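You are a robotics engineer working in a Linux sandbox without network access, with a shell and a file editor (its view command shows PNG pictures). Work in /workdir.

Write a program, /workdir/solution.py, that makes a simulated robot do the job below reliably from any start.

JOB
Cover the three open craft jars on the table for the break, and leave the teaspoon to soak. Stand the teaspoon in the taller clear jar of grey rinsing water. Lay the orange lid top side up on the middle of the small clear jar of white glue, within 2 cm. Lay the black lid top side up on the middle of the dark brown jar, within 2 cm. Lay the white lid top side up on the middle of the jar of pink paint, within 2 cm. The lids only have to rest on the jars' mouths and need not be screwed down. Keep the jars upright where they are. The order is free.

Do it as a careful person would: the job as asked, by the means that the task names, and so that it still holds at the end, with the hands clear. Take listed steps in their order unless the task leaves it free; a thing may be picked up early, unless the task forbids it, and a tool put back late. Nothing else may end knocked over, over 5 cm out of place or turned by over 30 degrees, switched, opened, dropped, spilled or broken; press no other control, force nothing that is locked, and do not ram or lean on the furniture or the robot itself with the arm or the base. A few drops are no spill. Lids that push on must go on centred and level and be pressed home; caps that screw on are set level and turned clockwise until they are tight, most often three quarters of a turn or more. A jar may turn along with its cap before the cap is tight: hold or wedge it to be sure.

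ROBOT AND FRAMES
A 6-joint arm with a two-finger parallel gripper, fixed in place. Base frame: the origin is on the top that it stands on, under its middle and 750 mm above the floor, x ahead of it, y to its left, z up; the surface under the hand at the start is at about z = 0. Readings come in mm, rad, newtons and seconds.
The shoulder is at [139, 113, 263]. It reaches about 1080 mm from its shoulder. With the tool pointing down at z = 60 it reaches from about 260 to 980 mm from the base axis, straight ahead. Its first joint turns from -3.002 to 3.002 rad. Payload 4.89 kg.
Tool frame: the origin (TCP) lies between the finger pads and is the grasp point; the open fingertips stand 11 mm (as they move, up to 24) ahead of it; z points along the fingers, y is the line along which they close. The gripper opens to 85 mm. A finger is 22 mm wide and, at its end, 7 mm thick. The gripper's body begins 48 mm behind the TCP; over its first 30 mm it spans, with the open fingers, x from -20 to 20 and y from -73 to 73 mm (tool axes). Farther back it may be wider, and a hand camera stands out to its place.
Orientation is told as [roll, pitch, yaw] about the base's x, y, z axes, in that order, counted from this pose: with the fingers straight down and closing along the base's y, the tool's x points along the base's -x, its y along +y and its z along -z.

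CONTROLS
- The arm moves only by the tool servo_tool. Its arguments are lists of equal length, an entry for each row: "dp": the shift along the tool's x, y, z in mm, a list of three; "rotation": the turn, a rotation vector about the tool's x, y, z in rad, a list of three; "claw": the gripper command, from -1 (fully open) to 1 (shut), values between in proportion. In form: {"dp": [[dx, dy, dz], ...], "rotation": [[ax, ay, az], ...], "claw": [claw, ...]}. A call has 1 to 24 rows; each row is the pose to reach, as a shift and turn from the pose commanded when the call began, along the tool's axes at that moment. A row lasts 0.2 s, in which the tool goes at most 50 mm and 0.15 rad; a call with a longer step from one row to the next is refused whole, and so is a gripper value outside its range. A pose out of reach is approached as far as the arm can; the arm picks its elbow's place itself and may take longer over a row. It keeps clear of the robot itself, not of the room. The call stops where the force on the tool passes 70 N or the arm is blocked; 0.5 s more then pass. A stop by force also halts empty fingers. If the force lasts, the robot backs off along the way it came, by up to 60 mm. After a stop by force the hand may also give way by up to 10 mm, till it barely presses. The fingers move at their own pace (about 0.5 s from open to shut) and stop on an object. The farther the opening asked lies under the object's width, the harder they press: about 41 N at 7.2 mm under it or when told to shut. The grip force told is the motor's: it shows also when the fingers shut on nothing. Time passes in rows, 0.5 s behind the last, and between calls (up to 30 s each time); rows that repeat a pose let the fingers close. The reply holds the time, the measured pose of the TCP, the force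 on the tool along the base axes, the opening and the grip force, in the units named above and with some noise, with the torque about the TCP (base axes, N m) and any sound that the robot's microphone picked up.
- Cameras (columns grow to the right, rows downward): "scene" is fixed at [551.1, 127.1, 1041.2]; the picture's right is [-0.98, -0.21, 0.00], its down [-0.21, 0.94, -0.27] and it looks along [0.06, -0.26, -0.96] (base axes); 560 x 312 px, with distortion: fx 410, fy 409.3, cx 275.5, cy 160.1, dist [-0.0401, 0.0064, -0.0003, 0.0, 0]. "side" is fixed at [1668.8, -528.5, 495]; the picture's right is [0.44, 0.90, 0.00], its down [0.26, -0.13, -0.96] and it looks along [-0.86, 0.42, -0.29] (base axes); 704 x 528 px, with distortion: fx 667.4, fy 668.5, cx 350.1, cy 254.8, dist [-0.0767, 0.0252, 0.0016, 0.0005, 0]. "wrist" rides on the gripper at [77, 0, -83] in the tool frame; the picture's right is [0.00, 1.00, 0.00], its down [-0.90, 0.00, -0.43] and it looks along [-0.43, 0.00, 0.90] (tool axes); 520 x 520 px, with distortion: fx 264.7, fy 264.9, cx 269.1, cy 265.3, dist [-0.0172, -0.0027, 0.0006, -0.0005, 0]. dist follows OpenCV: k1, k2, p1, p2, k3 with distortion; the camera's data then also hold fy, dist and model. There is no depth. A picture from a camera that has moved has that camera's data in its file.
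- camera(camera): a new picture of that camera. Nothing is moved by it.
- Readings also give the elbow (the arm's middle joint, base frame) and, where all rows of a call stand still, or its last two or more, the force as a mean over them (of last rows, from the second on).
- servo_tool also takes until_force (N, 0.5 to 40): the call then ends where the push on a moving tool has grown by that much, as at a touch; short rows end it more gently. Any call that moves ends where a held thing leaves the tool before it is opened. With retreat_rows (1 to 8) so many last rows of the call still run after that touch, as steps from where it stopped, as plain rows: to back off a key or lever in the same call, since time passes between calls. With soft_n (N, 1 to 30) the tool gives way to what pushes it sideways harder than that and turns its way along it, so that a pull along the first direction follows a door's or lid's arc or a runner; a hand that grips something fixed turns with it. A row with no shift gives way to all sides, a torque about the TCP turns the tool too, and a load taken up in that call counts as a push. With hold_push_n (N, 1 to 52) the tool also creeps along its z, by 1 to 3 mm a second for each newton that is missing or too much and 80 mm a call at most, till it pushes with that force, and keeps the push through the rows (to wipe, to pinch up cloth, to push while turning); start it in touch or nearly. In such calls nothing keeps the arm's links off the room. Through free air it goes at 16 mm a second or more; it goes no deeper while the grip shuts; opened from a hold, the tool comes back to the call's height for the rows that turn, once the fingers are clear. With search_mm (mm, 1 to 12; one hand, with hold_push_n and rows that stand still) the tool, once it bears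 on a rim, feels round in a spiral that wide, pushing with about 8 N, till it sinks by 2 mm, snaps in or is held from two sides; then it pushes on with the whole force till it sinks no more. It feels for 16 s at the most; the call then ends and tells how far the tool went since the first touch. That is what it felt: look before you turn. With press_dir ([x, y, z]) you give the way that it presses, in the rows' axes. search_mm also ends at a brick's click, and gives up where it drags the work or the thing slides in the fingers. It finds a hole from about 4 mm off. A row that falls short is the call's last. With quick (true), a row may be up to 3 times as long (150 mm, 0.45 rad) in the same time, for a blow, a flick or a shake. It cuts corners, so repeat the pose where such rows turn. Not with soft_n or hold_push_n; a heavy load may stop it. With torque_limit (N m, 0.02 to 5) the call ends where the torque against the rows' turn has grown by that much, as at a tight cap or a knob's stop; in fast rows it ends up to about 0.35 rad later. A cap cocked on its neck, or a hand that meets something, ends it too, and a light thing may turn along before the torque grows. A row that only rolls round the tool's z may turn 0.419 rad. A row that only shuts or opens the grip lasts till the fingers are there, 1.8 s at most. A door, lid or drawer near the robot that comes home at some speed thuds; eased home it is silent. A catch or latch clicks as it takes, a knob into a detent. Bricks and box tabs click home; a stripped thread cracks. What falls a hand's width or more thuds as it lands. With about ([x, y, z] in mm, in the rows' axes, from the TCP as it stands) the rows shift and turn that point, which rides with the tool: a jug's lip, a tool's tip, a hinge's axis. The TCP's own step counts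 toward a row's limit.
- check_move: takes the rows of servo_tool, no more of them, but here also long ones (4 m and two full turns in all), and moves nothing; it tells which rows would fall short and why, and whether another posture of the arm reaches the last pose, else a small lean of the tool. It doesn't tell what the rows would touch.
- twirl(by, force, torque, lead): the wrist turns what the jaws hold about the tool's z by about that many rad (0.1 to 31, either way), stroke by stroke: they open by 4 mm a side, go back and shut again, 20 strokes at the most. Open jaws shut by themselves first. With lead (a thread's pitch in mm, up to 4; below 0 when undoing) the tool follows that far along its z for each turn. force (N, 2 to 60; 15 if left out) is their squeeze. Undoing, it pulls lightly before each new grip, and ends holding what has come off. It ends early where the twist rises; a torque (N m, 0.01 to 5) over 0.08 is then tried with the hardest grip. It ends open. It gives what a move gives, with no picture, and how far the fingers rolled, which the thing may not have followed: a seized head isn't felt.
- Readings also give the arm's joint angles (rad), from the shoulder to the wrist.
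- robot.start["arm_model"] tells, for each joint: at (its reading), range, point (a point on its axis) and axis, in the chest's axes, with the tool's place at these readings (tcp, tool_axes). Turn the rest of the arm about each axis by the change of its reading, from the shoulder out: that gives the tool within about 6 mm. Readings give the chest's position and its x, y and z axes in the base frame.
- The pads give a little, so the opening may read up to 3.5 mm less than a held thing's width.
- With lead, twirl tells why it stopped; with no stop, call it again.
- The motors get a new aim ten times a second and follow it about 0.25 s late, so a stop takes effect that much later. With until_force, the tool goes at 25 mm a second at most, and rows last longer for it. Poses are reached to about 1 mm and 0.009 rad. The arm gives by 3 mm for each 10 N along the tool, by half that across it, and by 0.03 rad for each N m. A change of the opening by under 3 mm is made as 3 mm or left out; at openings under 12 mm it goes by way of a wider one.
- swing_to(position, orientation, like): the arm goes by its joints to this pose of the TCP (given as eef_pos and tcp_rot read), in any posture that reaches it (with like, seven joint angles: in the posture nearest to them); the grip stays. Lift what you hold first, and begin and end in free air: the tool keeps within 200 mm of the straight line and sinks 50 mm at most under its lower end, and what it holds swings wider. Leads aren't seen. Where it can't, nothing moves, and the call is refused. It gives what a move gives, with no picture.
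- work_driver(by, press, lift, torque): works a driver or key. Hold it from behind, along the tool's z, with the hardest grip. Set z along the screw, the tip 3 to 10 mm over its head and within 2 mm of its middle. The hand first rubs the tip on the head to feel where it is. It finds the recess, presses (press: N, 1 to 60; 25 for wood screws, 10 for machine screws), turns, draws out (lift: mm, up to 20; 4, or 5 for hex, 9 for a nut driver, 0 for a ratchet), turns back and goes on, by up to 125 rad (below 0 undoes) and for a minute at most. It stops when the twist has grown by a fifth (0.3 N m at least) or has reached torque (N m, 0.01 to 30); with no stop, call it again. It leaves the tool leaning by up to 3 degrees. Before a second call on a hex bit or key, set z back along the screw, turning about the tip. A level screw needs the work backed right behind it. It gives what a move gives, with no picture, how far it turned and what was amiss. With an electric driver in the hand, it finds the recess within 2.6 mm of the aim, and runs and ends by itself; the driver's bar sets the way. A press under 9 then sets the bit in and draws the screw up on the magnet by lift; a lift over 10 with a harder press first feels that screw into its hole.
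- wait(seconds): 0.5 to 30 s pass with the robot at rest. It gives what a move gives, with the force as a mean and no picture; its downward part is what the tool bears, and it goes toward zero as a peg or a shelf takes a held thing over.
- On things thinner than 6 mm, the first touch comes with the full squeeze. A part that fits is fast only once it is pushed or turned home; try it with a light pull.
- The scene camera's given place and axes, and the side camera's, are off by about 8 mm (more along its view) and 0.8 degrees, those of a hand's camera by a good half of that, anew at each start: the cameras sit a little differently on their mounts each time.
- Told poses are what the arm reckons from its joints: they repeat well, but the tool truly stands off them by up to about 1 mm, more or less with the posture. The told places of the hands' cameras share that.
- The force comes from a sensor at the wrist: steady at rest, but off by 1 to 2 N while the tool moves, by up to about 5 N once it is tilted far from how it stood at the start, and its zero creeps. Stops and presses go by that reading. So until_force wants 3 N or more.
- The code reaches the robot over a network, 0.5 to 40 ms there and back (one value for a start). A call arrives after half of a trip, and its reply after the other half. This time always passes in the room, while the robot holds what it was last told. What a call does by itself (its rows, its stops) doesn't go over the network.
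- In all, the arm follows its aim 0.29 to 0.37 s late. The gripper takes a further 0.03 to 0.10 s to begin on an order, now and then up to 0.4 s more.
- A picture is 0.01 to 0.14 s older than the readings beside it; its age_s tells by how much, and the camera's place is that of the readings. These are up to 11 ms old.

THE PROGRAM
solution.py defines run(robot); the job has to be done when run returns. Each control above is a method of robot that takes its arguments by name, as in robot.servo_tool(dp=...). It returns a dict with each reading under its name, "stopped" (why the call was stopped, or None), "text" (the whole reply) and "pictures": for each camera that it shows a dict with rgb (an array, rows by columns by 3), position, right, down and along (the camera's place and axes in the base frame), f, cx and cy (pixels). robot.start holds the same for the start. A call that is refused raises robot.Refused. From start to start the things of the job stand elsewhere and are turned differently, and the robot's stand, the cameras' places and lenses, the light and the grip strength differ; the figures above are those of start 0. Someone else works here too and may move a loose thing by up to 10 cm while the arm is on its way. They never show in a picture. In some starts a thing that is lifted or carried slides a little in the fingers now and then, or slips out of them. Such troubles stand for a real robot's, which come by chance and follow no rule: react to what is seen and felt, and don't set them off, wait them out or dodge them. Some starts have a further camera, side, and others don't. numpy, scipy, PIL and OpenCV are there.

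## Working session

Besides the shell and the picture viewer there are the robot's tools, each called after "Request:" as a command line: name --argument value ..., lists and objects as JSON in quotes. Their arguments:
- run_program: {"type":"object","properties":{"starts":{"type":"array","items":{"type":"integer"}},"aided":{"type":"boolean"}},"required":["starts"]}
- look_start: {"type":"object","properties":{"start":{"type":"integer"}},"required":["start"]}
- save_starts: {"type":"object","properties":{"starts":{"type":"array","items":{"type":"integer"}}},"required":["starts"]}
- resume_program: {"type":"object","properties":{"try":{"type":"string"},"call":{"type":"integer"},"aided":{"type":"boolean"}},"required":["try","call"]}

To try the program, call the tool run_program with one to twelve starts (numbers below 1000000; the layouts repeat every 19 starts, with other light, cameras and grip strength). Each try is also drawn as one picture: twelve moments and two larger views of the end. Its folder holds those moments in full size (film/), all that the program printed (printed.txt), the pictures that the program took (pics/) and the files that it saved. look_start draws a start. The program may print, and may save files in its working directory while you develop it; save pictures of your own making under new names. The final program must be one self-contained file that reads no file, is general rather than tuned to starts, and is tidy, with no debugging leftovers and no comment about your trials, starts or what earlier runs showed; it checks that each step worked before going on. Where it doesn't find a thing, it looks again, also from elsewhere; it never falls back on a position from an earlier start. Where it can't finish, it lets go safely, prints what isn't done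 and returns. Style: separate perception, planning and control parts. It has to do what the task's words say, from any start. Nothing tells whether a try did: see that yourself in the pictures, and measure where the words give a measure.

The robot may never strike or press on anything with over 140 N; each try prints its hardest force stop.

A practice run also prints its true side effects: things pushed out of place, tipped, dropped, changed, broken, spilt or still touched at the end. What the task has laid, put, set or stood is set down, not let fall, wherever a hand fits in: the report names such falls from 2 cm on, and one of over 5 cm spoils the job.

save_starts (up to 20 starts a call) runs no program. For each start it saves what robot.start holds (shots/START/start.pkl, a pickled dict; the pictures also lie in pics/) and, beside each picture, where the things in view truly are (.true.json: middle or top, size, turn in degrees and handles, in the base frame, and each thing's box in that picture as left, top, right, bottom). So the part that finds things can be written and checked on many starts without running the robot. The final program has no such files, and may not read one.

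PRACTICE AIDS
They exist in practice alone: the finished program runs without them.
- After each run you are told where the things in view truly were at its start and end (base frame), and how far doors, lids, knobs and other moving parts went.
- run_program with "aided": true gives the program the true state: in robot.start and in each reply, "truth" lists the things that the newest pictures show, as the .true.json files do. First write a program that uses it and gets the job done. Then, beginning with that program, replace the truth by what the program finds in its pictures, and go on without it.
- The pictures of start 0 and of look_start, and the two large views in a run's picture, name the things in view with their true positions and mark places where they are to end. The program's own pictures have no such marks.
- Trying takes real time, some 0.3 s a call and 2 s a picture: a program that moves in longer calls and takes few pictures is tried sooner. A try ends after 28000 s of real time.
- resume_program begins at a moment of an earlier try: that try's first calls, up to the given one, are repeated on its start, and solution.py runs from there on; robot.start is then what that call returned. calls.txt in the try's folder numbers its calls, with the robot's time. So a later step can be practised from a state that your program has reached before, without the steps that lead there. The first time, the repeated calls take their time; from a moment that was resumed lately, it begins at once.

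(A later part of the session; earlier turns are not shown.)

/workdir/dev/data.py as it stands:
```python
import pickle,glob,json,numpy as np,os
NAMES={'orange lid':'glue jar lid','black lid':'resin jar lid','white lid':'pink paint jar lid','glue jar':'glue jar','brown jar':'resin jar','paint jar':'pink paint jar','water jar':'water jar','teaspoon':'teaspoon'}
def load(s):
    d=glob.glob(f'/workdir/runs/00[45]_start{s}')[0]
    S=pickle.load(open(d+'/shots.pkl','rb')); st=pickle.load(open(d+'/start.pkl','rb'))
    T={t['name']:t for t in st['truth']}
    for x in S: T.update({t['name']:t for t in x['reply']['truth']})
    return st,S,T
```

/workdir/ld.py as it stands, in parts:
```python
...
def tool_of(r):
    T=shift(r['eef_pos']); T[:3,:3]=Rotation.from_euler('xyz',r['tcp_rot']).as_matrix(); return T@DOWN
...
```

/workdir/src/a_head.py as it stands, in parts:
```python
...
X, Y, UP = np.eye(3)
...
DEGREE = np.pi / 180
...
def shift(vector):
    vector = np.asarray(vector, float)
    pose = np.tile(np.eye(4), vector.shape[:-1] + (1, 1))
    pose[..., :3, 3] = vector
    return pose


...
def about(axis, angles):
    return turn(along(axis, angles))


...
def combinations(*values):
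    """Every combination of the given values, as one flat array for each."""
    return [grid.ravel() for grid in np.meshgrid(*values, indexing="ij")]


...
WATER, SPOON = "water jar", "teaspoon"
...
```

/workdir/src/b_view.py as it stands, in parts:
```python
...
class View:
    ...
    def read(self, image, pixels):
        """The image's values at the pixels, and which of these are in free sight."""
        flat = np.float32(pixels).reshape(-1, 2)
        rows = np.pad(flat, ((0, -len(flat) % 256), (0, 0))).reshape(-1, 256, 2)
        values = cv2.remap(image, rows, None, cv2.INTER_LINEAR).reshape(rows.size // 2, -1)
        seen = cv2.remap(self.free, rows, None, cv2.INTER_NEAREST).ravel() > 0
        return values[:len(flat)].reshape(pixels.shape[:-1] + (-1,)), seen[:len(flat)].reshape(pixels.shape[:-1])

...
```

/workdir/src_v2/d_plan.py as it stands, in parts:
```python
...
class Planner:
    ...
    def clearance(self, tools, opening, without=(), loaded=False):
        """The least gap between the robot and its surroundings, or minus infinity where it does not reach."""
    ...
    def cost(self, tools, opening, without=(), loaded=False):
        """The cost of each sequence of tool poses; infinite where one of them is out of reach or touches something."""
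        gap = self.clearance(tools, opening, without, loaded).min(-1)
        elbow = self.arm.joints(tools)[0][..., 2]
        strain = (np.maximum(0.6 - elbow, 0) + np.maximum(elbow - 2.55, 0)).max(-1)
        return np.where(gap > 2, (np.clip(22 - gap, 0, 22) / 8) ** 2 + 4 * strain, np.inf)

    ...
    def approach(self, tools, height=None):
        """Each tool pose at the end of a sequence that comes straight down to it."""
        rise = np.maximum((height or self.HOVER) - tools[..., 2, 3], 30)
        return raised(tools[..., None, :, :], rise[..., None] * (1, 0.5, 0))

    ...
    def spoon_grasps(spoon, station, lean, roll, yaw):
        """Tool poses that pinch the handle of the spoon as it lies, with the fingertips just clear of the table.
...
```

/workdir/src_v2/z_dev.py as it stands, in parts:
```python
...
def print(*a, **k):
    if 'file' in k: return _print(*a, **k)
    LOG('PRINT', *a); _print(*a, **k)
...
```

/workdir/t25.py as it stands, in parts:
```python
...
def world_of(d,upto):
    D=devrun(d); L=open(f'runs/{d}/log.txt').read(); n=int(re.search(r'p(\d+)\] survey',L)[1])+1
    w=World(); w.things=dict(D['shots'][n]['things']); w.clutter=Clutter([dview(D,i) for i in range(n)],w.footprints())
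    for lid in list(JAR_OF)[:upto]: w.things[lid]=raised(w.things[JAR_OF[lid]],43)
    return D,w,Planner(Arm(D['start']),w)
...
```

```bash
cd /workdir && cat src/d_plan.py
```

```text
# ----------------------------------------------------------------------------
# Planning
# ----------------------------------------------------------------------------

class Trouble(Exception):
    """A step did not work out."""


class NoWay(Trouble):
    """No pose or route serves for a step."""


class Missing(Trouble):
    """A thing was not found, wherever it was looked for."""


class Arm:
    """Kinematics of the arm with its elbow up and its hand hanging down."""

    def __init__(self, start):
        model = start["arm_model"]
        point, axis = np.array(model["point"]), np.array(model["axis"])
        side = axis[1]
        self.origin = np.array(start["chest position"]) + point[0]
        self.upper, self.fore = (length(link - side * (link @ side)) for link in (point[3] - point[1], point[4] - point[3]))
        self.offset = (point[5] - point[0]) @ side
        self.wrist = abs((point[6] - point[5]) @ axis[5])
        self.hand = (np.array(model["tcp"]) - point[5]) @ axis[6]
        self.limits = np.array(model["range"])[[0, 1, 3, 4, 5, 6]] + [0.06, -0.06]
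        self.limits[2] = 0.25, 2.72             # neither stretched out nor folded onto itself
        self.limits[4] = 0.45, np.pi - 0.45     # clear of the wrist's singular postures

    @staticmethod
    def plane(azimuth):
        return heading(about(UP, azimuth), X), heading(about(UP, azimuth), Y)

    def joints(self, tools):
        """The joint angles for the tool poses, and whether they are within reach."""
        x, z = heading(tools, X), heading(tools, UP)
        wrist = place(tools) - self.hand * z - self.origin
        span = np.maximum(length(wrist * FLAT), self.offset)
        azimuth = np.arctan2(wrist[..., 1], wrist[..., 0]) - np.arcsin(self.offset / span)
        ahead, side = self.plane(azimuth)
        swing = np.arccos(np.clip(dot(z, side), -1, 1))
        pitch = np.arctan2(-dot(z, ahead), -z[..., 2])
        link = np.cos(pitch)[..., None] * ahead - along(UP, np.sin(pitch))
        out, up = dot(wrist - self.wrist * link, ahead), (wrist - self.wrist * link)[..., 2]
        elbow = np.arccos(np.clip((out ** 2 + up ** 2 - self.upper ** 2 - self.fore ** 2) / (2 * self.upper * self.fore), -1, 1))
        shoulder = np.arctan2(out, up) - np.arctan2(self.fore * np.sin(elbow), self.upper + self.fore * np.cos(elbow))
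        roll = np.arctan2(dot(x, np.cross(link, z)), -dot(x, link))
        joints = np.stack([azimuth, shoulder, elbow, shoulder + elbow - pitch, swing, roll], -1)
        return joints, np.all((joints > self.limits[:, 0]) & (joints < self.limits[:, 1]), -1) & (out > 0)

    def chain(self, joints):
        """The tool poses for the joint angles, and the middles of the elbow's and the wrist's housings."""
        def lean(angle):
            return np.sin(angle) * ahead + np.cos(angle) * UP

        ahead, side = self.plane(joints[..., 0])
        shoulder, elbow, bend, swing, roll = (joints[..., index, None] for index in range(1, 6))
        pitch = shoulder + elbow - bend
        link = lean(pitch + np.pi / 2)
        z = np.cos(swing) * side - np.sin(swing) * lean(pitch)
        x = np.sin(roll) * np.cross(link, z) - np.cos(roll) * link
        top = self.origin + self.upper * lean(shoulder)
        first = top + self.fore * lean(shoulder + elbow)
        second = first + self.offset * side
        third = second + self.wrist * link
        tools = shift(third + self.hand * z)
        tools[..., :3, :3] = np.stack([x, np.cross(z, x), z], -1)
        return tools, np.stack([top + self.offset * side, first, second, third], -2)


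def hand_spheres(opening):
    """Spheres (x, y, z, radius) in the tool's frame that stand in for the gripper and its camera."""
    half, tip = opening / 2, fingertip(opening)
    finger = np.array([(x, half + 3.5, tip - 4, 5) for x in (-7, 0, 7)] + [(x, half + 4, tip - 16, 8) for x in (-5, 5)]
                      + [(0, half + 8, tip - 32, 14), (0, half + 8, tip - 52, 20), (0, 50, -72, 24)])
    body = [(0, 0, -75, 30), (0, 0, -120, 42), (0, 0, -160, 44), (0, 0, -200, 46),
            (85, 0, -102, 28), (55, 0, -125, 18), (-45, 0, -103, 25)]
    return np.vstack([finger, finger * (1, -1, 1, 1), body])


def thing_spheres(name):
    """Spheres that stand in for a lid or the spoon, in its own frame."""
    if name == SPOON:
        stations = np.array([-64, -45, -25, -5, 15, 38, 56])
        return np.column_stack([spoon_spine(stations), np.where(stations > 20, 15, 6)])
    centres = np.vstack([circle(LID_RADIUS - 7, LID_HEIGHT / 2, 12), circle(10.0, LID_HEIGHT / 2, 4)])
    return np.column_stack([centres, np.full(len(centres), 8)])


def resting(poses, points, height=0.0):
    """The poses, raised or lowered till the lowest of the points that they carry is at this height."""
    return raised(poses, height - carry(poses, points)[..., 2].min(-1))


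def facing_hand(spoon):
    """A held spoon's frame, rolled about its length till its z axis faces the hand."""
    return spoon @ about(X, np.arctan2(spoon[2, 1], -spoon[2, 2]))


def cylinder_distance(points, foot, radius, height):
    out, up = length((points - foot) * FLAT) - radius, points[..., 2] - foot[2] - height
    return np.hypot(np.maximum(out, 0), np.maximum(up, 0)) + np.minimum(np.maximum(out, up), 0)


class World:
    """Where the things were last seen, and what the hand holds."""

    def __init__(self):
        self.things = {}
        self.astray = set()     # names of the things that may be some way off from there
        self.clutter = None
        self.held = self.in_hand = None

    def apart(self, first, second):
        """How far apart two things are, seen from above; infinite if one of them is unknown."""
        known = first in self.things and second in self.things
        return length(place(self.things[first] - self.things[second]) * FLAT) if known else np.inf

    def load(self):
        """Spheres for the held thing, in the tool's frame."""
        if self.held is None:
            return np.zeros((0, 4))
        spheres = thing_spheres(self.held)
        return np.column_stack([carry(self.in_hand, spheres[:, :3]), spheres[:, 3]])

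    def footprints(self):
        """Middles and radii of the places that the known things take on the table."""
        for name, pose in self.things.items():
            if name == SPOON:
                yield from ((centre, 30.0) for centre in carry(pose, thing_spheres(name)[:, :3]))
            else:
                yield place(pose), ROUND[name].radius + 20

    def distance(self, points, without=()):
        """How far the points are from all that stands on the table."""
        gaps = [plate_distance(points), length((points - POST) * FLAT) - POST_RADIUS]
        if self.clutter:
            gaps.append(self.clutter.distance(points))
        for name, pose in self.things.items():
            if name == self.held or name in without:
                continue
            if name == SPOON:
                spheres = thing_spheres(name)
                gaps.append((length(points[..., None, :] - carry(pose, spheres[:, :3])) - spheres[:, 3]).min(-1))
            else:
                radius, height = ROUND[name][:2]
                gaps.append(cylinder_distance(points, place(pose), radius, height + radius * np.sin(slope(pose))))
        return np.min(gaps, axis=0)


class Planner:
    """Ranks poses and routes by the room they leave and by how easily the arm reaches them."""
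    HOVER = 105.0                   # the height at which the TCP comes and goes over the table
    SWINGS = 0.0, 0.5, -0.5         # directions of a survey and of its repeats

    def __init__(self, arm, world):
        self.arm, self.world = arm, world

    def clearance(self, tools, opening, without=(), loaded=False):
        """The least gap between the robot and its surroundings, or minus infinity where it does not reach."""
        joints, reached = self.arm.joints(tools)
        spheres = np.vstack([hand_spheres(opening)] + [self.world.load()] * loaded)
        centres = np.concatenate([carry(tools, spheres[:, :3]), self.arm.chain(joints)[1]], -2)
        radii = np.r_[spheres[:, 3], 66, 60, 55, 55]
        gaps = np.minimum(self.world.distance(centres, without), np.where(radii > 15, centres[..., 2], np.inf))
        return np.where(reached, (gaps - radii).min(-1), -np.inf)

    def cost(self, tools, opening, without=(), loaded=False):
        """The cost of each sequence of tool poses; infinite where one of them is out of reach or touches something."""
        gap = self.clearance(tools, opening, without, loaded).min(-1)
        elbow = self.arm.joints(tools)[0][..., 2]
        strain = (np.maximum(0.6 - elbow, 0) + np.maximum(elbow - 2.55, 0)).max(-1)
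        return np.where(gap > 2, (np.clip(22 - gap, 0, 22) / 8) ** 2 + 4 * strain, np.inf)

    def travel(self, start, goals):
        return 0.25 * np.abs(self.arm.joints(goals)[0] - self.arm.joints(start)[0]).sum(-1)

    def approach(self, tools, height=None):
        """Each tool pose at the end of a sequence that comes straight down to it."""
        rise = np.maximum((height or self.HOVER) - tools[..., 2, 3], 30)
        return raised(tools[..., None, :, :], rise[..., None] * (1, 0.5, 0))

    @staticmethod
    def cheapest(options, costs):
        order = np.argsort(costs)[:12]
        return options[order[np.isfinite(costs[order])]]

    # Routes

    def sweep(self, start, goal, fractions, hump):
        """Poses on the way round the base from start to goal, arching upwards by hump."""
        first, last = self.arm.joints(np.array([start, goal]))[0]
        tools = self.arm.chain(first + along(last - first, fractions))[0]
        ends = place(np.array([start, goal])) - self.arm.origin
        polar = np.column_stack([np.arctan2(ends[:, 1], ends[:, 0]), length(ends * FLAT), ends[:, 2]])
        azimuth, radius, height = (polar[0] + along(polar[1] - polar[0], fractions)).T
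        height = height + hump * (1 - (2 * fractions - 1) ** 4)
        return moved_to(tools, self.arm.origin + self.arm.plane(azimuth)[0] * radius[:, None] + along(UP, height))

    def route(self, start, goal, opening):
        """The rows of the lowest route that leaves enough room."""
        fractions, humps = np.linspace(0, 1, 61), np.array([0, 15, 30, 50, 80, 120, 170])
        paths = np.array([self.sweep(start, goal, fractions, hump) for hump in humps])
        gaps = self.clearance(paths, opening, loaded=True)
        wanted = np.minimum(20, np.minimum(gaps[0, 0] + 60 * fractions, gaps[0, -1] + 60 * (1 - fractions)).clip(0))
        lack = (wanted - gaps)[:, 2:-2].max(-1).clip(0)
        best = lack.argmin()
        if lack[best] > 15:
            raise NoWay("no route is free")
        steps = inverse(paths[best, :-1]) @ paths[best, 1:]
        rows = np.r_[0, np.cumsum(np.maximum(length(place(steps)) / 42, length(rotation(steps)) / 0.125) + 1e-6)]
        return self.sweep(start, goal, np.interp(eased(rows[-1]), rows, fractions), humps[best])

    # Viewpoints

    def survey(self, aim, swing):
        """Tool poses whose pictures overlap to cover the table in the direction of aim."""
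        frame = shift(self.arm.origin * FLAT) @ about(UP, np.arctan2(*(aim - self.arm.origin)[1::-1]) + swing)
        stations = ((340, -160, 135), (260, -200, 20), (520, -200, 50), (780, -200, 50), (760, 0, 0), (780, 200, -50),
                    (520, 200, -50), (520, 0, 0), (260, 0, 0), (260, 200, -20), (340, 160, -135))
        for ahead, left, yaw in stations:
            tools = shift(np.array([ahead, left, 280]) + along(X, np.arange(0, 130, 20))) @ about(UP, yaw * DEGREE)
            tools = frame @ tools @ DOWN @ shift(-LENS * X)
            yield from tools[self.clearance(tools, WIDE, loaded=True) > 3][:1]

    def stereo(self, target, height, like, opening):
        """Pairs of tool poses that put the lens at this height, to either side of the target."""
        yaw, pitch, rise = combinations(np.arange(-180, 180, 15) * DEGREE, np.arange(-36, 37, 12) * DEGREE, (0, 40, 80))
        axes = (about(UP, np.arctan2(-like[1, 0], -like[0, 0]) + yaw) @ about(Y, pitch) @ DOWN)[:, None]
        gazes = carry(axes[:, 0], np.array([(-0.1, -0.33, 1), (-0.1, 0.33, 1)]))
        lenses = target + gazes * ((height + rise - target[2])[:, None] / gazes[..., 2])[..., None]
        pairs = shift(lenses) @ axes @ shift(-LENS)
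        costs = self.cost(pairs, opening, loaded=True) + self.travel(like, pairs).mean(-1) + 3 * np.abs(pitch) + rise / 40
        return self.cheapest(pairs, costs)

    # Lids

    def lid_grasps(self, lid, pitch):
        """For each pitch, tool poses all round the lid that take its sides between the fingertips."""
        tip = along(UP, 2 + PAD_HALF_WIDTH * np.abs(np.sin(pitch))) - along(X, 13 * np.sin(pitch))
        grasp = shift(tip) @ about(Y, pitch) @ DOWN @ shift(-fingertip(2 * LID_RADIUS) * UP)
        return lid @ about(UP, np.arange(0, 360, 10) * DEGREE) @ grasp[:, None]

    def lid_pick(self, name, start):
        """Approaches to a lid with a grasp that also serves to lay it on its jar."""
        jar, pitch = JAR_OF[name], np.arange(-40, 41, 10) * DEGREE
        picks = self.approach(self.lid_grasps(self.world.things[name], pitch))
        seats = self.approach(self.lid_grasps(raised(self.world.things[jar], SEAT_HEIGHT), pitch))
        costs = self.cost(picks, LID_GRIP.wide, (name,)) + self.travel(start, picks[..., 0, :, :])
        costs += self.cost(seats, LID_GRIP.release, (name, jar)).min(-1, keepdims=True)
        return self.cheapest(picks.reshape(-1, 3, 4, 4), (costs + 3 * np.abs(pitch)[:, None]).ravel())

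    def lid_placement(self, start):
        """Approaches that bring the held lid level onto its jar."""
        jar, lid = JAR_OF[self.world.held], start @ self.world.in_hand
        seat = place(self.world.things[jar]) + SEAT_HEIGHT * UP
        level = turn(np.cross(heading(lid, UP), UP) / np.sinc(slope(lid) / np.pi)) @ start
        tools = about(UP, np.arange(0, 360, 10) * DEGREE) @ level
        tools = self.approach(shift(seat - place(tools @ self.world.in_hand)) @ tools)
        return self.cheapest(tools, self.cost(tools, LID_GRIP.release, (jar,)) + 2 * self.travel(start, tools[:, 0]))

    # The spoon

    @staticmethod
    def spoon_grasps(spoon, station, lean, roll, yaw):
        """Tool poses that pinch the handle of the spoon as it lies, with the fingertips just clear of the table.

        With yaw zero the camera is over the bowl, and a positive lean points the fingers towards it.
        """
        bearing = about(UP, np.arctan2(spoon[1, 0], spoon[0, 0]))
        axes = bearing @ about(X, roll) @ about(Y, -lean) @ about(UP, yaw + np.pi) @ DOWN
        tips = np.array([(x, y, 0) for x in (-1, 1) for y in (-1, 1)]) * (PAD_HALF_WIDTH, SPOON_GRIP.wide / 2 + PAD_THICKNESS, 0)
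        spine = carry(spoon, spoon_spine(station))
        depth = np.minimum((spine[..., 2] - 1.5 + carry(axes, tips)[..., 2].min(-1)) / -axes[..., 2, 2], 8)
        corner = np.clip(13 * np.sin(lean) * np.cos(yaw), -6, 6)
        depth = depth + np.abs(corner * np.tan(lean))
        return shift(spine) @ axes @ shift(along(UP, depth - fingertip(8.0)) + along(X, corner))

    def spoon_placement(self, in_hand, start=None):
        """Approaches that stand the spoon, held like this, on the floor of the water jar, and their costs.

        The bowl goes into the middle of the jar, and the handle leans clear of the rim.
        """
        azimuth, elevation = combinations(np.arange(0, 360, 15) * DEGREE, np.array([62, 68, 75]) * DEGREE)
        centre = moved_to(facing_hand(in_hand), carry(in_hand, spoon_spine(np.array([BOWL - 9])))[0])
        tools = self.world.things[WATER] @ about(UP, azimuth) @ about(Y, elevation) @ inverse(centre)
        tools = resting(tools, carry(in_hand, OUTLINE[SPOON].points), WATER_FLOOR)
        tools = raised(tools[:, None], np.array([ROUND[WATER].height + 15, 45, 0]))
        costs = 0.3 * self.cost(tools, SPOON_GRIP.wide, (SPOON,)) + self.cost(tools, SPOON_GRIP.wide, (SPOON, WATER))
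        costs += 2 * slope(tools[:, 0] @ DOWN) ** 2
        return tools, costs if start is None else costs + self.travel(start, tools[:, 0])

    def standing_grasps(self, spoon):
        """Grasps far enough up the handle to stand the spoon in the jar, and what that costs with each."""
        station, lean, roll, yaw = combinations([-32.0], np.array([15, 22, 30, 38]) * DEGREE, [0.0], [0.0])
        grasps = self.spoon_grasps(spoon, station, lean, roll, yaw)
        return grasps, np.array([self.spoon_placement(inverse(grasp) @ spoon)[1].min() for grasp in grasps]) + lean

    def spoon_pick(self, start):
        """Approaches to the spoon from which it can go straight into the jar."""
        grasps, costs = self.standing_grasps(self.world.things[SPOON])
        picks = self.approach(grasps)
        return self.cheapest(picks, costs + self.cost(picks, SPOON_GRIP.wide, (SPOON,)) + self.travel(start, picks[:, 0]))

    def spoon_fetch(self, start):
        """Approaches to the spoon that only serve to move it to a handier place."""
        station, lean, roll, yaw = combinations([-20, -5, 8], np.arange(-40, 41, 10) * DEGREE,
                                                np.arange(-20, 21, 5) * DEGREE, [0, np.pi])
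        picks = self.approach(self.spoon_grasps(self.world.things[SPOON], station, lean, roll, yaw))
        costs = np.abs(lean) + 5 * np.abs(roll) + np.abs(station) / 30 + 1.5 * yaw / np.pi
        return self.cheapest(picks, costs + self.cost(picks, SPOON_GRIP.wide, (SPOON,)) + self.travel(start, picks[:, 0]))

    # Setting things aside

    def free_poses(self, name, near, count=250):
        """Level poses on bare cloth for a lid or the spoon, the nearest and roomiest first."""
        clutter = self.world.clutter
        spots = clutter.grid.points()[::4, ::4][clutter.room[::4, ::4] > 40]
        poses = (shift(spots)[:, None] @ about(UP, np.arange(0, 360, 30) * DEGREE)).reshape(-1, 4, 4)
        spheres = thing_spheres(name)
        centres = carry(poses, spheres[:, :3])
        room = (np.minimum(clutter.room_at(centres), self.world.distance(centres, (name,))) - spheres[:, 3]).min(-1)
        radius = length((place(poses) - self.arm.origin) * FLAT)
        costs = length(place(poses) - near) / 200 + np.clip(45 - room, 0, 45) / 10 + (np.abs(radius - 580) - 180).clip(0) / 30
        order = np.argsort(costs)[:count]
        return poses[order], costs[order]

    def set_aside(self, start):
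        """Approaches that lay the held thing on the table, where it is easy to take again."""
        name, in_hand = self.world.held, self.world.in_hand
        poses, costs = self.free_poses(name, place(start) * FLAT)
        tools = poses @ inverse(facing_hand(in_hand) if name == SPOON else in_hand)
        tools = self.approach(resting(tools, carry(in_hand, OUTLINE[name].points)))
        costs = costs + self.cost(tools, GRIP[name].release) + self.travel(start, tools[:, 0])
        if name == SPOON:
            grasps, later = self.standing_grasps(np.eye(4))
            later = self.cost(self.approach(poses[:, None] @ grasps), SPOON_GRIP.wide) + later
            costs += np.minimum(later.min(-1), 100)
        return self.cheapest(tools, costs)


def eased(rows):
    """Distances, in rows at full pace, at which to set the rows of a move that starts and ends gently."""
    count = int(np.ceil(rows)) + 2
    paces = np.minimum(1, np.minimum(np.arange(1, count + 1), np.arange(count, 0, -1)) / 3)
    return rows * np.cumsum(paces) / paces.sum()
```

```bash
cd /workdir && cat src/e_control.py; cat src/z_dev.py
```

```text
# ----------------------------------------------------------------------------
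# Control: the hand
# ----------------------------------------------------------------------------

class Hand:
    """Moves the tool and the gripper, and keeps the newest readings."""
    MOST_ROWS = 24

    def __init__(self, robot):
        self.robot, self.reading = robot, robot.start
        self.commanded = self.home = self.tool
        self.asked = self.opening

    @property
    def tool(self):
        roll, pitch, yaw = self.reading["tcp_rot"]
        return shift(self.reading["eef_pos"]) @ about(UP, yaw) @ about(Y, pitch) @ about(X, roll) @ DOWN

    @property
    def opening(self):
        return self.reading["grip_width"]

    def call(self, control, **arguments):
        try:
            return getattr(self.robot, control)(**arguments)
        except self.robot.Refused as refusal:
            raise NoWay(f"{control} was refused: {refusal}") from refusal

    def holds(self):
        """Whether the fingers press on something.  The force also dips while a thing slides, so a dip is read again."""
        def pressing():
            return self.opening > self.asked + 1.5 and self.reading["grasp_force"] > 5

        if not pressing():
            LOG('dip', self.opening, self.reading['grasp_force'])  #DEV
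            self.reading = self.call("wait", seconds=1.0)
            LOG('then', self.opening, self.reading['grasp_force'])  #DEV
        return pressing()

    def rows(self, poses):
        steps = inverse(self.commanded) @ poses
        turns = rotation(steps)
        for before, now in zip(turns, turns[1:]):
            if length(now - before) > np.pi:    # keep turning the same way past half a turn
                now -= 2 * np.pi * unit(now)
        return {"dp": place(steps).tolist(), "rotation": turns.tolist(),
                "claw": [float(np.clip(1 - 2 * self.asked / WIDE, -1, 1))] * len(poses)}

    def reaches(self, poses):
        try:
            return not self.call("check_move", **self.rows(poses)).get("would fall short")
        except NoWay:
            return False

    def follow(self, poses, **options):
        """Go through the poses, a row each.  Returns why the robot stopped early, if it did."""
        for part in np.array_split(poses, -(-len(poses) // self.MOST_ROWS)):
            self.reading = self.call("servo_tool", **self.rows(part), **options)
            if self.reading["stopped"] or length(place(self.tool) - place(part[-1])) > 3:
                if 'by as much as was asked' not in str(self.reading['stopped']): LOG('follow', self.reading['stopped'], place(self.tool) - place(part[-1]))  #DEV
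                self.commanded = self.tool
                return self.reading["stopped"] or "the arm fell short"
            self.commanded = between(part[-1], self.tool, 0.3)
        return None

    def straight(self, goal, pace=25.0):
        step = inverse(self.commanded) @ goal
        rows = max(length(place(step)) / pace, length(rotation(step)) / 0.1, 1e-3)
        return self.follow(between(self.commanded, goal, eased(rows) / rows))

    def feel(self, goal, force=4.0, pace=4.0):
        """Go slowly towards the goal, and stop at a touch.  Returns why it stopped early, if it did."""
        rows = int(length(place(goal) - place(self.commanded)) / pace) + 1
        return self.follow(between(self.commanded, goal, np.arange(1, rows + 1) / rows), until_force=force)

    def wrench(self, pose):
        """Force and torque about the TCP, in N and N mm, while the tool is told to stand at this pose."""
        self.follow(np.array([pose] * 3))
        return np.array([self.reading["wrist_force"], np.multiply(self.reading["wrist_torque"], 1000)])

    def grip(self, opening):
        self.asked = opening
        self.reading = self.call("servo_tool", **self.rows(np.array([self.commanded] * 2)))

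    def swing_home(self):
        """Go by the joints to the pose and the posture of the start."""
        start = self.robot.start
        self.reading = self.call("swing_to", position=list(start["eef_pos"]), orientation=list(start["tcp_rot"]),
                                 like=list(start["joint angles"]))
        self.commanded = self.tool

    def picture(self):
        return self.call("camera", camera="wrist")["pictures"]["wrist"]


# ----------------------------------------------------------------------------
# Control: moving, looking and handling
# ----------------------------------------------------------------------------

class Worker:
    """The skills that the job is made of.  Each raises Trouble if it does not work out."""
    CLOSE, FAR = 215.0, 340.0       # heights of the lens for a close look and for a look around
    CLEAR = 210.0                   # a height of the TCP at which hand and load are clear of all the things

    def __init__(self, robot):
        self.hand, self.world = Hand(robot), World()
        self.planner = Planner(Arm(robot.start), self.world)
        self.mount = np.eye(4)
        scene = robot.start["pictures"]["scene"]
        position, direction = np.array(scene["position"]), np.array(scene["along"])
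        self.aim = position - direction * position[2] / direction[2]

    # Moving

    def check(self, stopped=None):
        """Raise if the held thing is gone or a move was cut short."""
        world, name = self.world, self.world.held
        if name and not self.hand.holds():
            world.things[name], world.held = resting(self.hand.tool @ world.in_hand, OUTLINE[name].points), None
            world.astray.add(name)
            raise Trouble(f"the {name} slipped out of the fingers")
        if stopped:
            raise Trouble(stopped)

    def go(self, goal):
        self.check(self.hand.follow(self.planner.route(self.hand.commanded, goal, self.hand.opening)))

    def go_to_first(self, options, purpose):
        """Go to the start of the first sequence of poses that the robot can follow, and return that sequence."""
        for poses in options:
            with suppress(NoWay):
                route = self.planner.route(self.hand.commanded, poses[0], self.hand.opening)
                if self.hand.reaches(np.concatenate([route[::len(route) // 12 + 1], poses])):
                    self.check(self.hand.follow(route))
                    return poses
            LOG('cannot reach', purpose)  #DEV
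        raise NoWay(f"there is no way to {purpose}")

    def rise(self, height=Planner.HOVER):
        """Lift the hand straight out from among the things."""
        tool = self.hand.commanded
        if tool[2, 3] < height - 5:
            self.check(self.hand.straight(raised(tool, height - tool[2, 3])))

    def go_home(self):
        with suppress(Trouble):
            self.rise(self.CLEAR)
        try:
            self.go(self.hand.home)
        except Trouble:
            LOG('SWING HOME')  #DEV
            self.hand.swing_home()

    # Looking

    def look(self):
        world = self.world
        load = carry(world.in_hand, OUTLINE[world.held].points * 1.06) if world.held in JAR_OF else None
        return View(self.hand.picture(), self.hand.tool, self.hand.opening, self.mount, load)

    def look_at(self, target, height, like=None):
        """Two views of a place, from either side; fewer if the arm does not get there."""
        pairs = self.planner.stereo(target, height, self.hand.commanded if like is None else like, self.hand.opening)
        nearer_first = np.argsort(length(place(pairs) - place(self.hand.tool)), -1)
        views = []
        with suppress(NoWay):
            pair = self.go_to_first(np.take_along_axis(pairs, nearer_first[..., None, None], 1), "look")
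            views.append(self.look())
            self.go(pair[1])
            views.append(self.look())
            self.world.clutter.carve(views)
        return views

    def survey(self, swing):
        views = []
        for tool in self.planner.survey(self.aim, swing):
            with suppress(NoWay):
                self.go_to_first([tool[None]], "look")
                views.append(self.look())
        return views

    def spread(self, views):
        """A grid over all that the views of a survey show."""
        return Grid([self.aim] + [place(view.camera) for view in views], 250, 1.5)

    def take_stock(self):
        """Look over the whole table, calibrate the camera on it and note where everything stands."""
        self.hand.grip(WIDE)
        world, views = self.world, []
        for swing in Planner.SWINGS:
            views += self.survey(swing)
            mount = calibrate(views) if len(views) > 5 else None
            if mount is None:
                continue
            self.mount, world.things = mount, {}
            for name in NAMES:
                for pose, score in self.candidates(views, name, self.spread(views))[:1]:
                    world.things[name] = pose
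                    NOTE('survey', name, pose, score)  #DEV
            world.clutter = Clutter(views, world.footprints())
            if len(world.things) == len(NAMES):
                return
        if world.clutter is None:
            raise Trouble("too little of the table is in view")

    def candidates(self, views, name, grid):
        """Poses and scores of what may be the named thing.  Only a lid is looked for where another thing stands."""
        world = self.world
        others = [place(pose) for other, pose in world.things.items()
                  if name not in JAR_OF and other not in (name, SPOON, world.held, *world.astray)]
        return [(pose, score) for pose, score in ranked(find(views, name, grid), LIKELY * sure(name))
                if all(length((place(pose) - other) * FLAT) > 30 for other in others)]

    def guesses(self, name):
        """Places where a thing may be: where it was last, and whatever ever wider looks turn up."""
        if name in self.world.things:
            last = place(self.world.things[name])
            if name not in self.world.astray:
                yield last
            found = self.candidates(self.look_at(last * FLAT, self.FAR), name, Grid(last, 300, 1.5))
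            LOG('far', name, [(place(p), round(float(s), 2)) for p, s in found[:3]])  #DEV
            yield from (place(pose) for pose, _ in found[:2])
            yield last * FLAT
        for swing in Planner.SWINGS:
            views = self.survey(swing)
            LOG('SURVEY AGAIN', name)  #DEV
            yield from (place(pose) for pose, _ in self.candidates(views, name, self.spread(views))[:3])

    def locate(self, name, like=None):
        """Measure a thing's pose from close by, and return the views that show it."""
        top = SPOON_MIDDLE if name == SPOON else ROUND[name].height
        for guess in self.guesses(name):
            for _ in range(3):
                views = self.look_at(guess + top * UP, self.CLOSE + 0.6 * guess[2] + max(top - JAR_HEIGHT, 0), like)
                found = ranked(self.candidates(views, name, Grid(guess, 170, 1.5)), sure(name))
                LOG('found', name, [(place(p), round(float(s), 2)) for p, s in found[:3]])  #DEV
                if not found:
                    break
                pose = found[0][0]
                NOTE('close', name, pose, found[0][1])  #DEV
                if length((place(pose) - guess) * FLAT) < 25:
                    self.world.things[name] = pose
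                    self.world.astray.discard(name)
                    return views
                guess = place(pose)
        raise Missing(f"the {name} is nowhere to be seen")

    def confirm(self, name, view):
        """Check in one more view that a thing is still where it was measured."""
        outline = HANDLE if name == SPOON else OUTLINE[name]
        pose = outline.snap([view], self.world.things[name], SLIDING, swell=0.5)
        NOTE('confirm', name, pose, outline.score([view], pose))  #DEV
        if outline.score([view], pose) < PLAUSIBLE * sure(name):
            self.world.astray.add(name)
            raise Trouble(f"the {name} is no longer where it was")

    def measure_load(self, views):
        world = self.world
        pose, score = held_pose(views, world.held, world.in_hand)
        LOG('in hand change', place(pose) - place(world.in_hand), rotation(pose @ inverse(world.in_hand)) / DEGREE)  #DEV
        NOTE('held', world.held, self.hand.tool @ pose, score)  #DEV
        if score < PLAUSIBLE * sure(world.held):
            raise Trouble(f"the {world.held} has shifted too far in the fingers")
        world.in_hand = pose

    # Taking and leaving

    def pick(self, name, options):
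        hand, world, grip = self.hand, self.world, GRIP[name]
        hand.grip(grip.wide)
        grasp = self.go_to_first(options, f"grasp the {name}")[-1]
        self.check(hand.straight(raised(grasp, 45)))
        self.confirm(name, self.look())
        if hand.feel(grasp, force=6.0) and hand.tool[2, 3] > grasp[2, 3] + 2.5:
            world.astray.add(name)
            raise Trouble(f"the fingers met something above the {name}")
        self.confirm(name, self.look())
        hand.grip(grip.shut)
        LOG('grip', name, hand.opening, hand.reading['grasp_force'], place(hand.tool) - place(grasp), hand.reading['wrist_force'])  #DEV
        if not (hand.holds() and grip.least < hand.opening < grip.most):
            hand.grip(grip.wide)
            world.astray.add(name)
            raise Trouble(f"the fingers missed the {name}")
        in_hand = inverse(hand.tool) @ world.things[name]
        world.held, world.in_hand = name, shift(-Y * in_hand[1, 3]) @ in_hand
        self.rise()

    def release(self):
        world, name = self.world, self.world.held
        world.things[name], world.held = self.hand.tool @ world.in_hand, None
        self.hand.grip(GRIP[name].release)

    def set_aside(self):
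        """Lay the held thing on a free part of the table."""
        hand = self.hand
        down = self.go_to_first(self.planner.set_aside(hand.commanded), "set it down")[-1]
        self.check(hand.straight(raised(down, 30)))
        touched = hand.feel(raised(down, -15))
        LOG('ASIDE', bool(touched), place(hand.tool) - place(down))  #DEV
        self.check()
        self.release()
        self.rise()

    def recover(self):
        """Get the hand up, empty and clear of the things, whatever state it is in."""
        for _ in range(4):
            with suppress(Trouble):
                self.rise(self.CLEAR)
            try:
                if self.world.held:
                    self.set_aside()
                return
            except Trouble as trouble:
                print(trouble)
                with suppress(Trouble):
                    self.go_home()
        if self.world.held:
            self.hand.feel(resting(self.hand.commanded, carry(self.world.in_hand, OUTLINE[self.world.held].points), -10))
            self.release()
            self.hand.straight(raised(self.hand.commanded, self.CLEAR))


# ----------------------------------------------------------------------------
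# Control: the job
# ----------------------------------------------------------------------------

class Job(Worker):
    ATTEMPTS = 10

    # The lids

    def is_covering(self, lid):
        """Look whether a lid lies level on the middle of its jar."""
        if JAR_OF[lid] not in self.world.things:
            self.locate(JAR_OF[lid])
        self.locate(lid)
        pose = self.world.things[lid]
        return self.world.apart(lid, JAR_OF[lid]) < 10 and abs(pose[2, 3] - SEAT_HEIGHT) < 4 and slope(pose) < 6 * DEGREE

    def seat(self, lid):
        """Lower the held lid onto its jar.  Returns whether it sank over the rim."""
        hand, world, jar = self.hand, self.world, JAR_OF[lid]
        planned = self.planner.lid_placement(hand.commanded)
        self.measure_load(self.locate(jar, like=planned[0, 0] if len(planned) else None))
        seated = self.go_to_first(self.planner.lid_placement(hand.commanded), f"reach the {jar}")[-1]
        self.check(hand.straight(raised(seated, 14)))
        self.measure_load([self.look()])
        seated = shift(place(world.things[jar]) + SEAT_HEIGHT * UP - place(seated @ world.in_hand)) @ seated
        free = hand.wrench(raised(seated, 11))
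        for _ in range(6):
            touched = hand.feel(raised(seated, -4), pace=2.5)
            self.check()
            LOG('SEAT', lid, bool(touched), place(hand.tool) - place(seated))  #DEV
            if not touched:
                break
            if hand.tool[2, 3] < seated[2, 3] + 2.5:
                return True
            force, torque = hand.wrench(raised(hand.commanded, -1)) - free
            LOG('   wrench', force, torque, np.cross(UP, torque) / max(force[2], 0.1))  #DEV
            if force[2] > 1:    # it rides on the rim: move over towards the side that bears
                seated = shift(1.2 * unit(np.cross(UP, torque))) @ seated
                hand.straight(raised(hand.commanded, 3))
                hand.straight(moved_to(seated, place(seated) * FLAT + hand.commanded[2, 3] * UP))
        self.rise()
        return False

    def cover(self, lid):
        self.pick(lid, self.planner.lid_pick(lid, self.hand.commanded))
        if not any(self.seat(lid) for _ in range(3)):
            raise Trouble(f"the {lid} does not settle on its jar")
        self.release()
        self.rise()

    # The spoon

    def is_soaking(self, spoon):
        """Look whether the spoon stands in the water jar, from up to three sides, if it can have got there."""
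        world = self.world
        if WATER not in world.things:
            self.locate(WATER)
        if world.apart(spoon, WATER) > (100 if spoon in world.astray else ROUND[WATER].radius):
            return False
        jar, tool = world.things[WATER], self.hand.commanded
        for angle in (0.0, 1.0, -1.0):
            views = self.look_at(place(jar) + 60 * UP, 290.0, moved_to(about(UP, angle) @ tool, place(tool)))
            found = find_standing_spoon(views, jar)
            for pose, score in found[:1]: NOTE('standing', spoon, pose, score)  #DEV
            for pose, _ in ranked(found, LIKELY * sure(spoon))[:1]:
                world.things[spoon] = pose
                return True
        return False

    def soak(self, spoon):
        hand, world, planner = self.hand, self.world, self.planner
        self.locate(spoon)
        picks = planner.spoon_pick(hand.commanded)
        if not len(picks):
            self.pick(spoon, planner.spoon_fetch(hand.commanded))
            self.set_aside()
            return
        self.pick(spoon, picks)
        self.measure_load(self.locate(WATER))
        placements = planner.cheapest(*planner.spoon_placement(world.in_hand, hand.commanded))
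        standing = self.go_to_first(placements, f"reach the {WATER}")[-1]
        view = self.look()
        self.confirm(WATER, view)
        self.measure_load([view])
        self.check(hand.straight(raised(standing, 60)))
        touched = hand.feel(raised(standing, -16), force=3.0)
        self.check()
        LOG('STAND', bool(touched), place(hand.tool) - place(standing))  #DEV
        if hand.tool[2, 3] > standing[2, 3] + 25:
            raise Trouble(f"the {spoon} met something on its way into the jar")
        self.release()
        world.astray.add(spoon)
        self.check(hand.straight(raised(hand.commanded @ shift(-40 * UP), 40)))

    # The whole of it

    def finish(self, name):
        """Keep at one thing until it is seen where it belongs.  Returns whether it is."""
        is_done, attempt = (self.is_soaking, self.soak) if name == SPOON else (self.is_covering, self.cover)
        for _ in range(self.ATTEMPTS):
            try:
                if is_done(name):
                    return True
                attempt(name)
            except Trouble as trouble:
                print(trouble)
                self.look()  #DEV
                self.recover()
                if isinstance(trouble, Missing):
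                    break
                if isinstance(trouble, NoWay):
                    self.world.clutter.carve([], self.world.footprints())
                    self.go_home()
        return False

    def do(self):
        """Cover the jars first, so that nothing can fall into them; then go over everything once more."""
        self.take_stock()
        for name in [*JAR_OF, SPOON] * 2:
            self.done[name] = self.finish(name)
            LOG('RESULT', name, self.done[name])  #DEV


def run(robot):
    robot = SPY(robot)  #DEV
    job = Job(robot)
    job.done = {}
    try:
        job.do()
    except Trouble as trouble:
        print(trouble)
    job.recover()
    with suppress(Trouble):
        job.go_home()
    for name, goal in {**JAR_OF, SPOON: WATER}.items():
        if not job.done.get(name):
            print(f"Not done: the {name} is not {'in' if name == SPOON else 'on'} the {goal}.")

import pickle, time, traceback
np.set_printoptions(precision=1, suppress=True, linewidth=250)
TRUE = {'orange lid':'glue jar lid','black lid':'resin jar lid','white lid':'pink paint jar lid','glue jar':'glue jar','brown jar':'resin jar','paint jar':'pink paint jar','water jar':'water jar','teaspoon':'teaspoon'}
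STATE = dict(t=0, n=0, truth={}, shots=[], last=None, lines=[], job=None, calls=0)
def LOG(*a):
    import io; f=io.StringIO(); print(f"[{STATE['t']:.0f}s c{STATE['calls']} p{STATE['n']-1}]", *a, file=f); STATE['lines'].append(f.getvalue())
def NOTE(tag, name, pose, score):
    t = STATE['truth'].get(TRUE[name]); mid = place(pose @ shift(UP * (7 if name == SPOON else ROUND[name].height / 2)))
    LOG(tag, name, mid, f'slope {slope(pose)/DEGREE:.1f} score {score:.2f}', *(() if t is None else ('ERR', mid - t['centre'], 'tilt', t.get('tilt'))))
class SPY:
    def __init__(s, robot): s.robot = robot; s.start = robot.start; s.Refused = robot.Refused; STATE['last'] = robot.start
    def __getattr__(s, k):
        def call(**kw):
            r = getattr(s.robot, k)(**kw); STATE['calls'] += 1
            if 'eef_pos' in r: STATE['t'] = r['t']; STATE['last'] = r
            if r.get('sound') or 'sound' in r['text']: LOG('SOUND', r['text'][-200:])
            for t in r.get('truth') or []:
                o = STATE['truth'].get(t['name']); STATE['truth'][t['name']] = t; j = STATE['job']
                if o and t['name'] in TRUE.values() and np.abs(np.subtract(o['centre'], t['centre'])).max() > 3 and t['name'] != TRUE.get(j.world.held): LOG('TRUTH moved', t['name'], o['centre'], t)
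            if k == 'camera':
                STATE['n'] += 1; j = STATE['job']; p = dict(r['pictures']['wrist']); p['rgb'] = cv2.imencode('.png', p['rgb'])[1]
                STATE['shots'].append(dict(pic=p, tool=j.hand.tool, opening=j.hand.opening, held=j.world.held, in_hand=j.world.in_hand, things=dict(j.world.things), truth=dict(STATE['truth']), t=STATE['t']))
            return r
        return call
_init = Job.__init__
def _new(s, robot): STATE['job'] = s; _init(s, robot)
Job.__init__ = _new
_print = print
def print(*a, **k):
    if 'file' in k: return _print(*a, **k)
    LOG('PRINT', *a); _print(*a, **k)
_run = run
def run(robot):
    t = time.process_time()
    try: _run(robot)
    except Exception: LOG('CRASH', traceback.format_exc()); _print(traceback.format_exc()[-700:])
    LOG('END cpu', round(time.process_time() - t))
    open('log.txt', 'w').write(''.join(STATE['lines']))
    pickle.dump(dict(shots=STATE['shots'], mount=STATE['job'].mount, start={k: v for k, v in robot.start.items()}), open('dev.pkl', 'wb'))
```

```bash
cd /workdir && cat t25.py; cat ld.py; cat lg.sh; ls runs; ls runs/* | head -40
```

```text
exec(open('ld.py').read())
from multiprocessing import Pool
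import re
cv2.setNumThreads(1)
def world_of(d,upto):
    D=devrun(d); L=open(f'runs/{d}/log.txt').read(); n=int(re.search(r'p(\d+)\] survey',L)[1])+1
    w=World(); w.things=dict(D['shots'][n]['things']); w.clutter=Clutter([dview(D,i) for i in range(n)],w.footprints())
    for lid in list(JAR_OF)[:upto]: w.things[lid]=raised(w.things[JAR_OF[lid]],43)
    return D,w,Planner(Arm(D['start']),w)
def job(d):
    D,w,P=world_of(d,3); rng=np.random.default_rng(1); home=tool_of(D['start']); s0=w.things[SPOON]; out=[]; k=0
    while k<40:
        a=rng.uniform(0,6.3); s=shift(rng.uniform(40,100)*np.array([np.cos(a),np.sin(a),0]))@shift(place(s0)*FLAT)@about(UP,np.arctan2(s0[1,0],s0[0,0])+rng.normal()*.2)@SPOON_RESTS[rng.integers(3)]
        sp=thing_spheres(SPOON); c=carry(s,sp[:,:3])
        if (w.distance(c,(SPOON,))-sp[:,3]).min()<0 or w.clutter.room_at(c).min()<8: continue
        k+=1; w.things[SPOON]=s; w.held=None
        look=len(P.stereo(place(s)+7*UP,215,home,28))
        if len(P.spoon_pick(home)): r='direct'
        else:
            f=P.spoon_fetch(home)
            if not len(f): r='NONE'
            else:
                w.held,w.in_hand=SPOON,inverse(f[0,-1])@s; r='fetch' if len(P.set_aside(f[0,0])) else 'NOASIDE'
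        out.append(r if look else 'NOLOOK')
        if out[-1][0]=='N': print(d,out[-1],place(s).round(),round(np.arctan2(s[1,0],s[0,0])/DEGREE),'r',round(length(place(s))),'gap',(w.distance(c,(SPOON,))-sp[:,3]).round(),flush=True)
    return d[9:]+' '+str({r:out.count(r) for r in set(out)})
if __name__=='__main__':
  with Pool(2) as P: print('\n'.join(P.map(job,['014_start%d'%i for i in (38,39,40,41,43,44,45,46,47,48,49)]+['015_start%d'%i for i in (50,51,52,53,54,55,56,61)])))
import sys,pickle,time,glob,json; sys.path.insert(0,'/workdir/dev')
for _f in sorted(glob.glob('/workdir/src/[a-y]_*.py')): exec(compile(open(_f).read(),_f,'exec'))
np.set_printoptions(precision=2,suppress=True,linewidth=200)
from data import *; from show import sheet
def tool_of(r):
    T=shift(r['eef_pos']); T[:3,:3]=Rotation.from_euler('xyz',r['tcp_rot']).as_matrix(); return T@DOWN
try: M=pickle.load(open('/workdir/mounts2.pkl','rb'))
except Exception: M={}
def mk(x,m): 
    v=View(x['pic'],tool_of(x['last']),x['last']['grip_width'],m); v.tag=x['tag']; return v
def views(s):
    st,S,T=load(s)
    return st,[mk(x,M.get(s,np.eye(4))) for x in S],T
def u8(im): return (np.clip(im[:,:,::-1],0,1)*255).astype(np.uint8).copy()
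TRUE=NAMES
def devrun(d):
    D=pickle.load(open(f'/workdir/runs/{d}/dev.pkl','rb')); return D
def dview(D,i,mask=False):
    x=D['shots'][i]; p=dict(x['pic']); p['rgb']=cv2.imdecode(p['rgb'],1)
    load=carry(x['in_hand'],OUTLINE[x['held']].points*1.06) if mask and x['held'] in JAR_OF else None
    return View(p,x['tool'],x['opening'],D['mount'],load)
def zoom(v,items,centre,half=90,k=3,gamma=1):
    im=cv2.resize(u8(v.rgb**gamma),None,fx=k,fy=k,interpolation=cv2.INTER_CUBIC)
    for (o,p),col in zip(items,[(0,255,0),(0,0,255),(255,255,0)]):
        px,_=o.trace(v,p)
        for q in px: cv2.circle(im,tuple(np.int32(np.rint((q+.5)*k-.5)).tolist()),1,col,-1)
    im=np.pad(im,((half*k,)*2,(half*k,)*2,(0,0))); u,w=np.int32(np.clip(v.project(centre),0,519)*k)
    return im[w:w+2*half*k,u:u+2*half*k]
#!/bin/bash
# lg.sh RUNPREFIX pattern
for d in /workdir/runs/$1*; do echo "== $(basename $d)"; grep -E "$2" $d/log.txt | cut -c1-${3:-220}; done
002_start0
003_start15
004_start19
004_start20
004_start21
004_start22
004_start23
004_start24
004_start25
004_start26
004_start27
004_start28
004_start29
004_start30
005_start31
005_start32
005_start33
005_start34
005_start35
005_start36
005_start37
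006_start0
007_start0
007_start2
007_start3
008_start0
008_start1
009_start11
009_start15
009_start3
009_start4
009_start5
009_start6
009_start7
009_start8
010_start0
010_start15
010_start5
010_start6
011_start5
012_start6
013_start11
013_start3
013_start4
013_start5
014_start38
014_start39
014_start40
014_start41
014_start42
014_start43
014_start44
014_start45
014_start46
014_start47
014_start48
014_start49
015_start50
015_start51
015_start52
015_start53
015_start54
015_start55
015_start56
015_start57
015_start58
015_start59
015_start60
015_start61
runs/002_start0:
calls.txt
film
film.png
pics
printed.txt
shots.pkl
solution.py

runs/003_start15:
calls.txt
film
film.png
pics
printed.txt
solution.py

runs/004_start19:
calls.txt
film
film.png
pics
printed.txt
shots.pkl
solution.py
start.pkl

runs/004_start20:
calls.txt
film
film.png
pics
printed.txt
shots.pkl
solution.py
start.pkl

runs/004_start21:
calls.txt
film
```

```bash
cd /workdir && time python3 t25.py
```

```text
014_start49 NONE [ 30. 872.   0.] -179 r 872 gap [31. 17.  7.  4. 11. 18. 32.]
014_start49 NONE [ 53. 871.   0.] 177 r 873 gap [17. 31. 17.  8.  7.  6. 18.]
014_start49 NONE [ 49. 884.   0.] -175 r 885 gap [21. 40. 30. 23. 21. 17. 27.]
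015_start51 NONE [ 843. -181.    0.] 94 r 862 gap [25. 15. 12. 14. 14.  7. 14.]
015_start51 NONE [ 846. -171.    0.] 92 r 863 gap [19.  9.  8.  7.  7.  3. 16.]
015_start55 NONE [ 505. -598.    0.] 62 r 783 gap [36. 25. 14.  8. 11. 14. 27.]
015_start55 NONE [ 500. -594.    0.] 62 r 776 gap [33. 20.  8.  2.  6. 10. 24.]
015_start55 NONE [ 504. -589.    0.] 85 r 776 gap [45. 29. 14.  3.  0.  2. 14.]
015_start55 NONE [ 501. -607.    0.] 44 r 787 gap [19. 23. 11.  7. 11. 16. 29.]
38 {'fetch': 2, 'direct': 38}
39 {'direct': 18, 'fetch': 22}
40 {'fetch': 1, 'direct': 39}
41 {'fetch': 13, 'direct': 27}
43 {'fetch': 1, 'direct': 39}
44 {'fetch': 1, 'direct': 39}
45 {'fetch': 40}
46 {'fetch': 23, 'direct': 17}
47 {'direct': 34, 'fetch': 6}
48 {'fetch': 23, 'direct': 17}
49 {'direct': 7, 'NONE': 3, 'fetch': 30}
50 {'fetch': 4, 'direct': 36}
51 {'fetch': 8, 'NONE': 2, 'direct': 30}
52 {'fetch': 3, 'direct': 37}
53 {'fetch': 22, 'direct': 18}
54 {'fetch': 1, 'direct': 39}
55 {'direct': 19, 'NONE': 4, 'fetch': 17}
56 {'fetch': 3, 'direct': 37}
61 {'fetch': 10, 'direct': 30}
real	1m2.886s
user	1m55.539s
sys	0m1.405s
```

```bash
cd /workdir && cat > t26.py <<'EOF'
exec(open('t25.py').read().split('def job')[0])
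cases={'014_start49':[(30,872,-179),(53,871,177),(49,884,-175)],'015_start51':[(843,-181,94),(846,-171,92)],'015_start55':[(505,-598,62),(500,-594,62),(504,-589,85),(501,-607,44)]}
for d,cs in cases.items():
    D,w,P=world_of(d,3); home=tool_of(D['start'])
    for x,y,a in cs:
        s=shift([x,y,0.])@about(UP,a*DEGREE); w.things[SPOON]=s
        station,lean,roll,yaw=combinations([-50,-42,-32,-20,-5,8],np.arange(-40,41,10)*DEGREE,np.arange(-40,41,5)*DEGREE,[0,np.pi])
        g=P.spoon_grasps(s,station,lean,roll,yaw); picks=P.approach(g)
        for op in (28,18):
            c=P.cost(picks,op,(SPOON,)); gap=P.clearance(picks,op,(SPOON,)).min(-1)
            cc=c+np.abs(lean)+5*np.abs(roll)+np.abs(station)/30
            i=cc.argmin(); j=gap.argmax()
            print(d,x,y,op,'n',np.isfinite(c).sum(),'best',station[i],round(lean[i]/DEGREE),round(roll[i]/DEGREE),round(yaw[i]),'gap',gap[i].round(1),'maxgap',gap[j].round(1),station[j],round(roll[j]/DEGREE), 'reach',np.isfinite(gap).mean().round(2))
EOF
python3 t26.py
```

```text
014_start49 30 872 28 n 4 best -50 20 -25 0 gap 2.3 maxgap 2.3 -50 -25 reach 0.59
014_start49 30 872 18 n 8 best -50 20 -25 0 gap 3.5 maxgap 3.5 -50 -25 reach 0.59
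014_start49 53 871 28 n 35 best -50 10 -40 0 gap 15.2 maxgap 15.2 -50 -40 reach 0.59
014_start49 53 871 18 n 37 best -50 10 -40 0 gap 15.2 maxgap 15.2 -50 -40 reach 0.59
014_start49 49 884 28 n 24 best -50 -20 0 0 gap 6.5 maxgap 10.1 -50 -30 reach 0.56
014_start49 49 884 18 n 29 best -50 -20 0 0 gap 9.7 maxgap 12.2 -50 5 reach 0.56
015_start51 843 -181 28 n 200 best -50 -20 -35 0 gap 17.5 maxgap 17.5 -50 -35 reach 0.76
015_start51 843 -181 18 n 299 best -50 -10 -30 0 gap 15.3 maxgap 18.6 -50 -35 reach 0.76
015_start51 846 -171 28 n 110 best -50 -10 -40 0 gap 16.2 maxgap 16.2 -50 -40 reach 0.77
015_start51 846 -171 18 n 207 best -50 -10 -40 0 gap 17.7 maxgap 17.7 -50 -40 reach 0.77
015_start55 505 -598 28 n 198 best -50 10 15 0 gap 15.7 maxgap 21.7 -50 35 reach 0.89
015_start55 505 -598 18 n 278 best -50 10 15 0 gap 18.6 maxgap 24.6 -50 35 reach 0.89
015_start55 500 -594 28 n 116 best -50 10 10 0 gap 10.1 maxgap 17.8 -50 40 reach 0.9
015_start55 500 -594 18 n 168 best -50 10 15 0 gap 13.8 maxgap 20.5 -50 40 reach 0.9
015_start55 504 -589 28 n 231 best -50 10 10 3 gap 19.6 maxgap 25.4 -50 30 reach 0.86
015_start55 504 -589 18 n 275 best -50 10 10 0 gap 21.5 maxgap 27.7 -50 30 reach 0.86
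015_start55 501 -607 28 n 157 best -50 0 25 0 gap 15.3 maxgap 18.5 -50 35 reach 0.89
015_start55 501 -607 18 n 247 best -50 0 20 0 gap 16.1 maxgap 21.8 -50 35 reach 0.89
```

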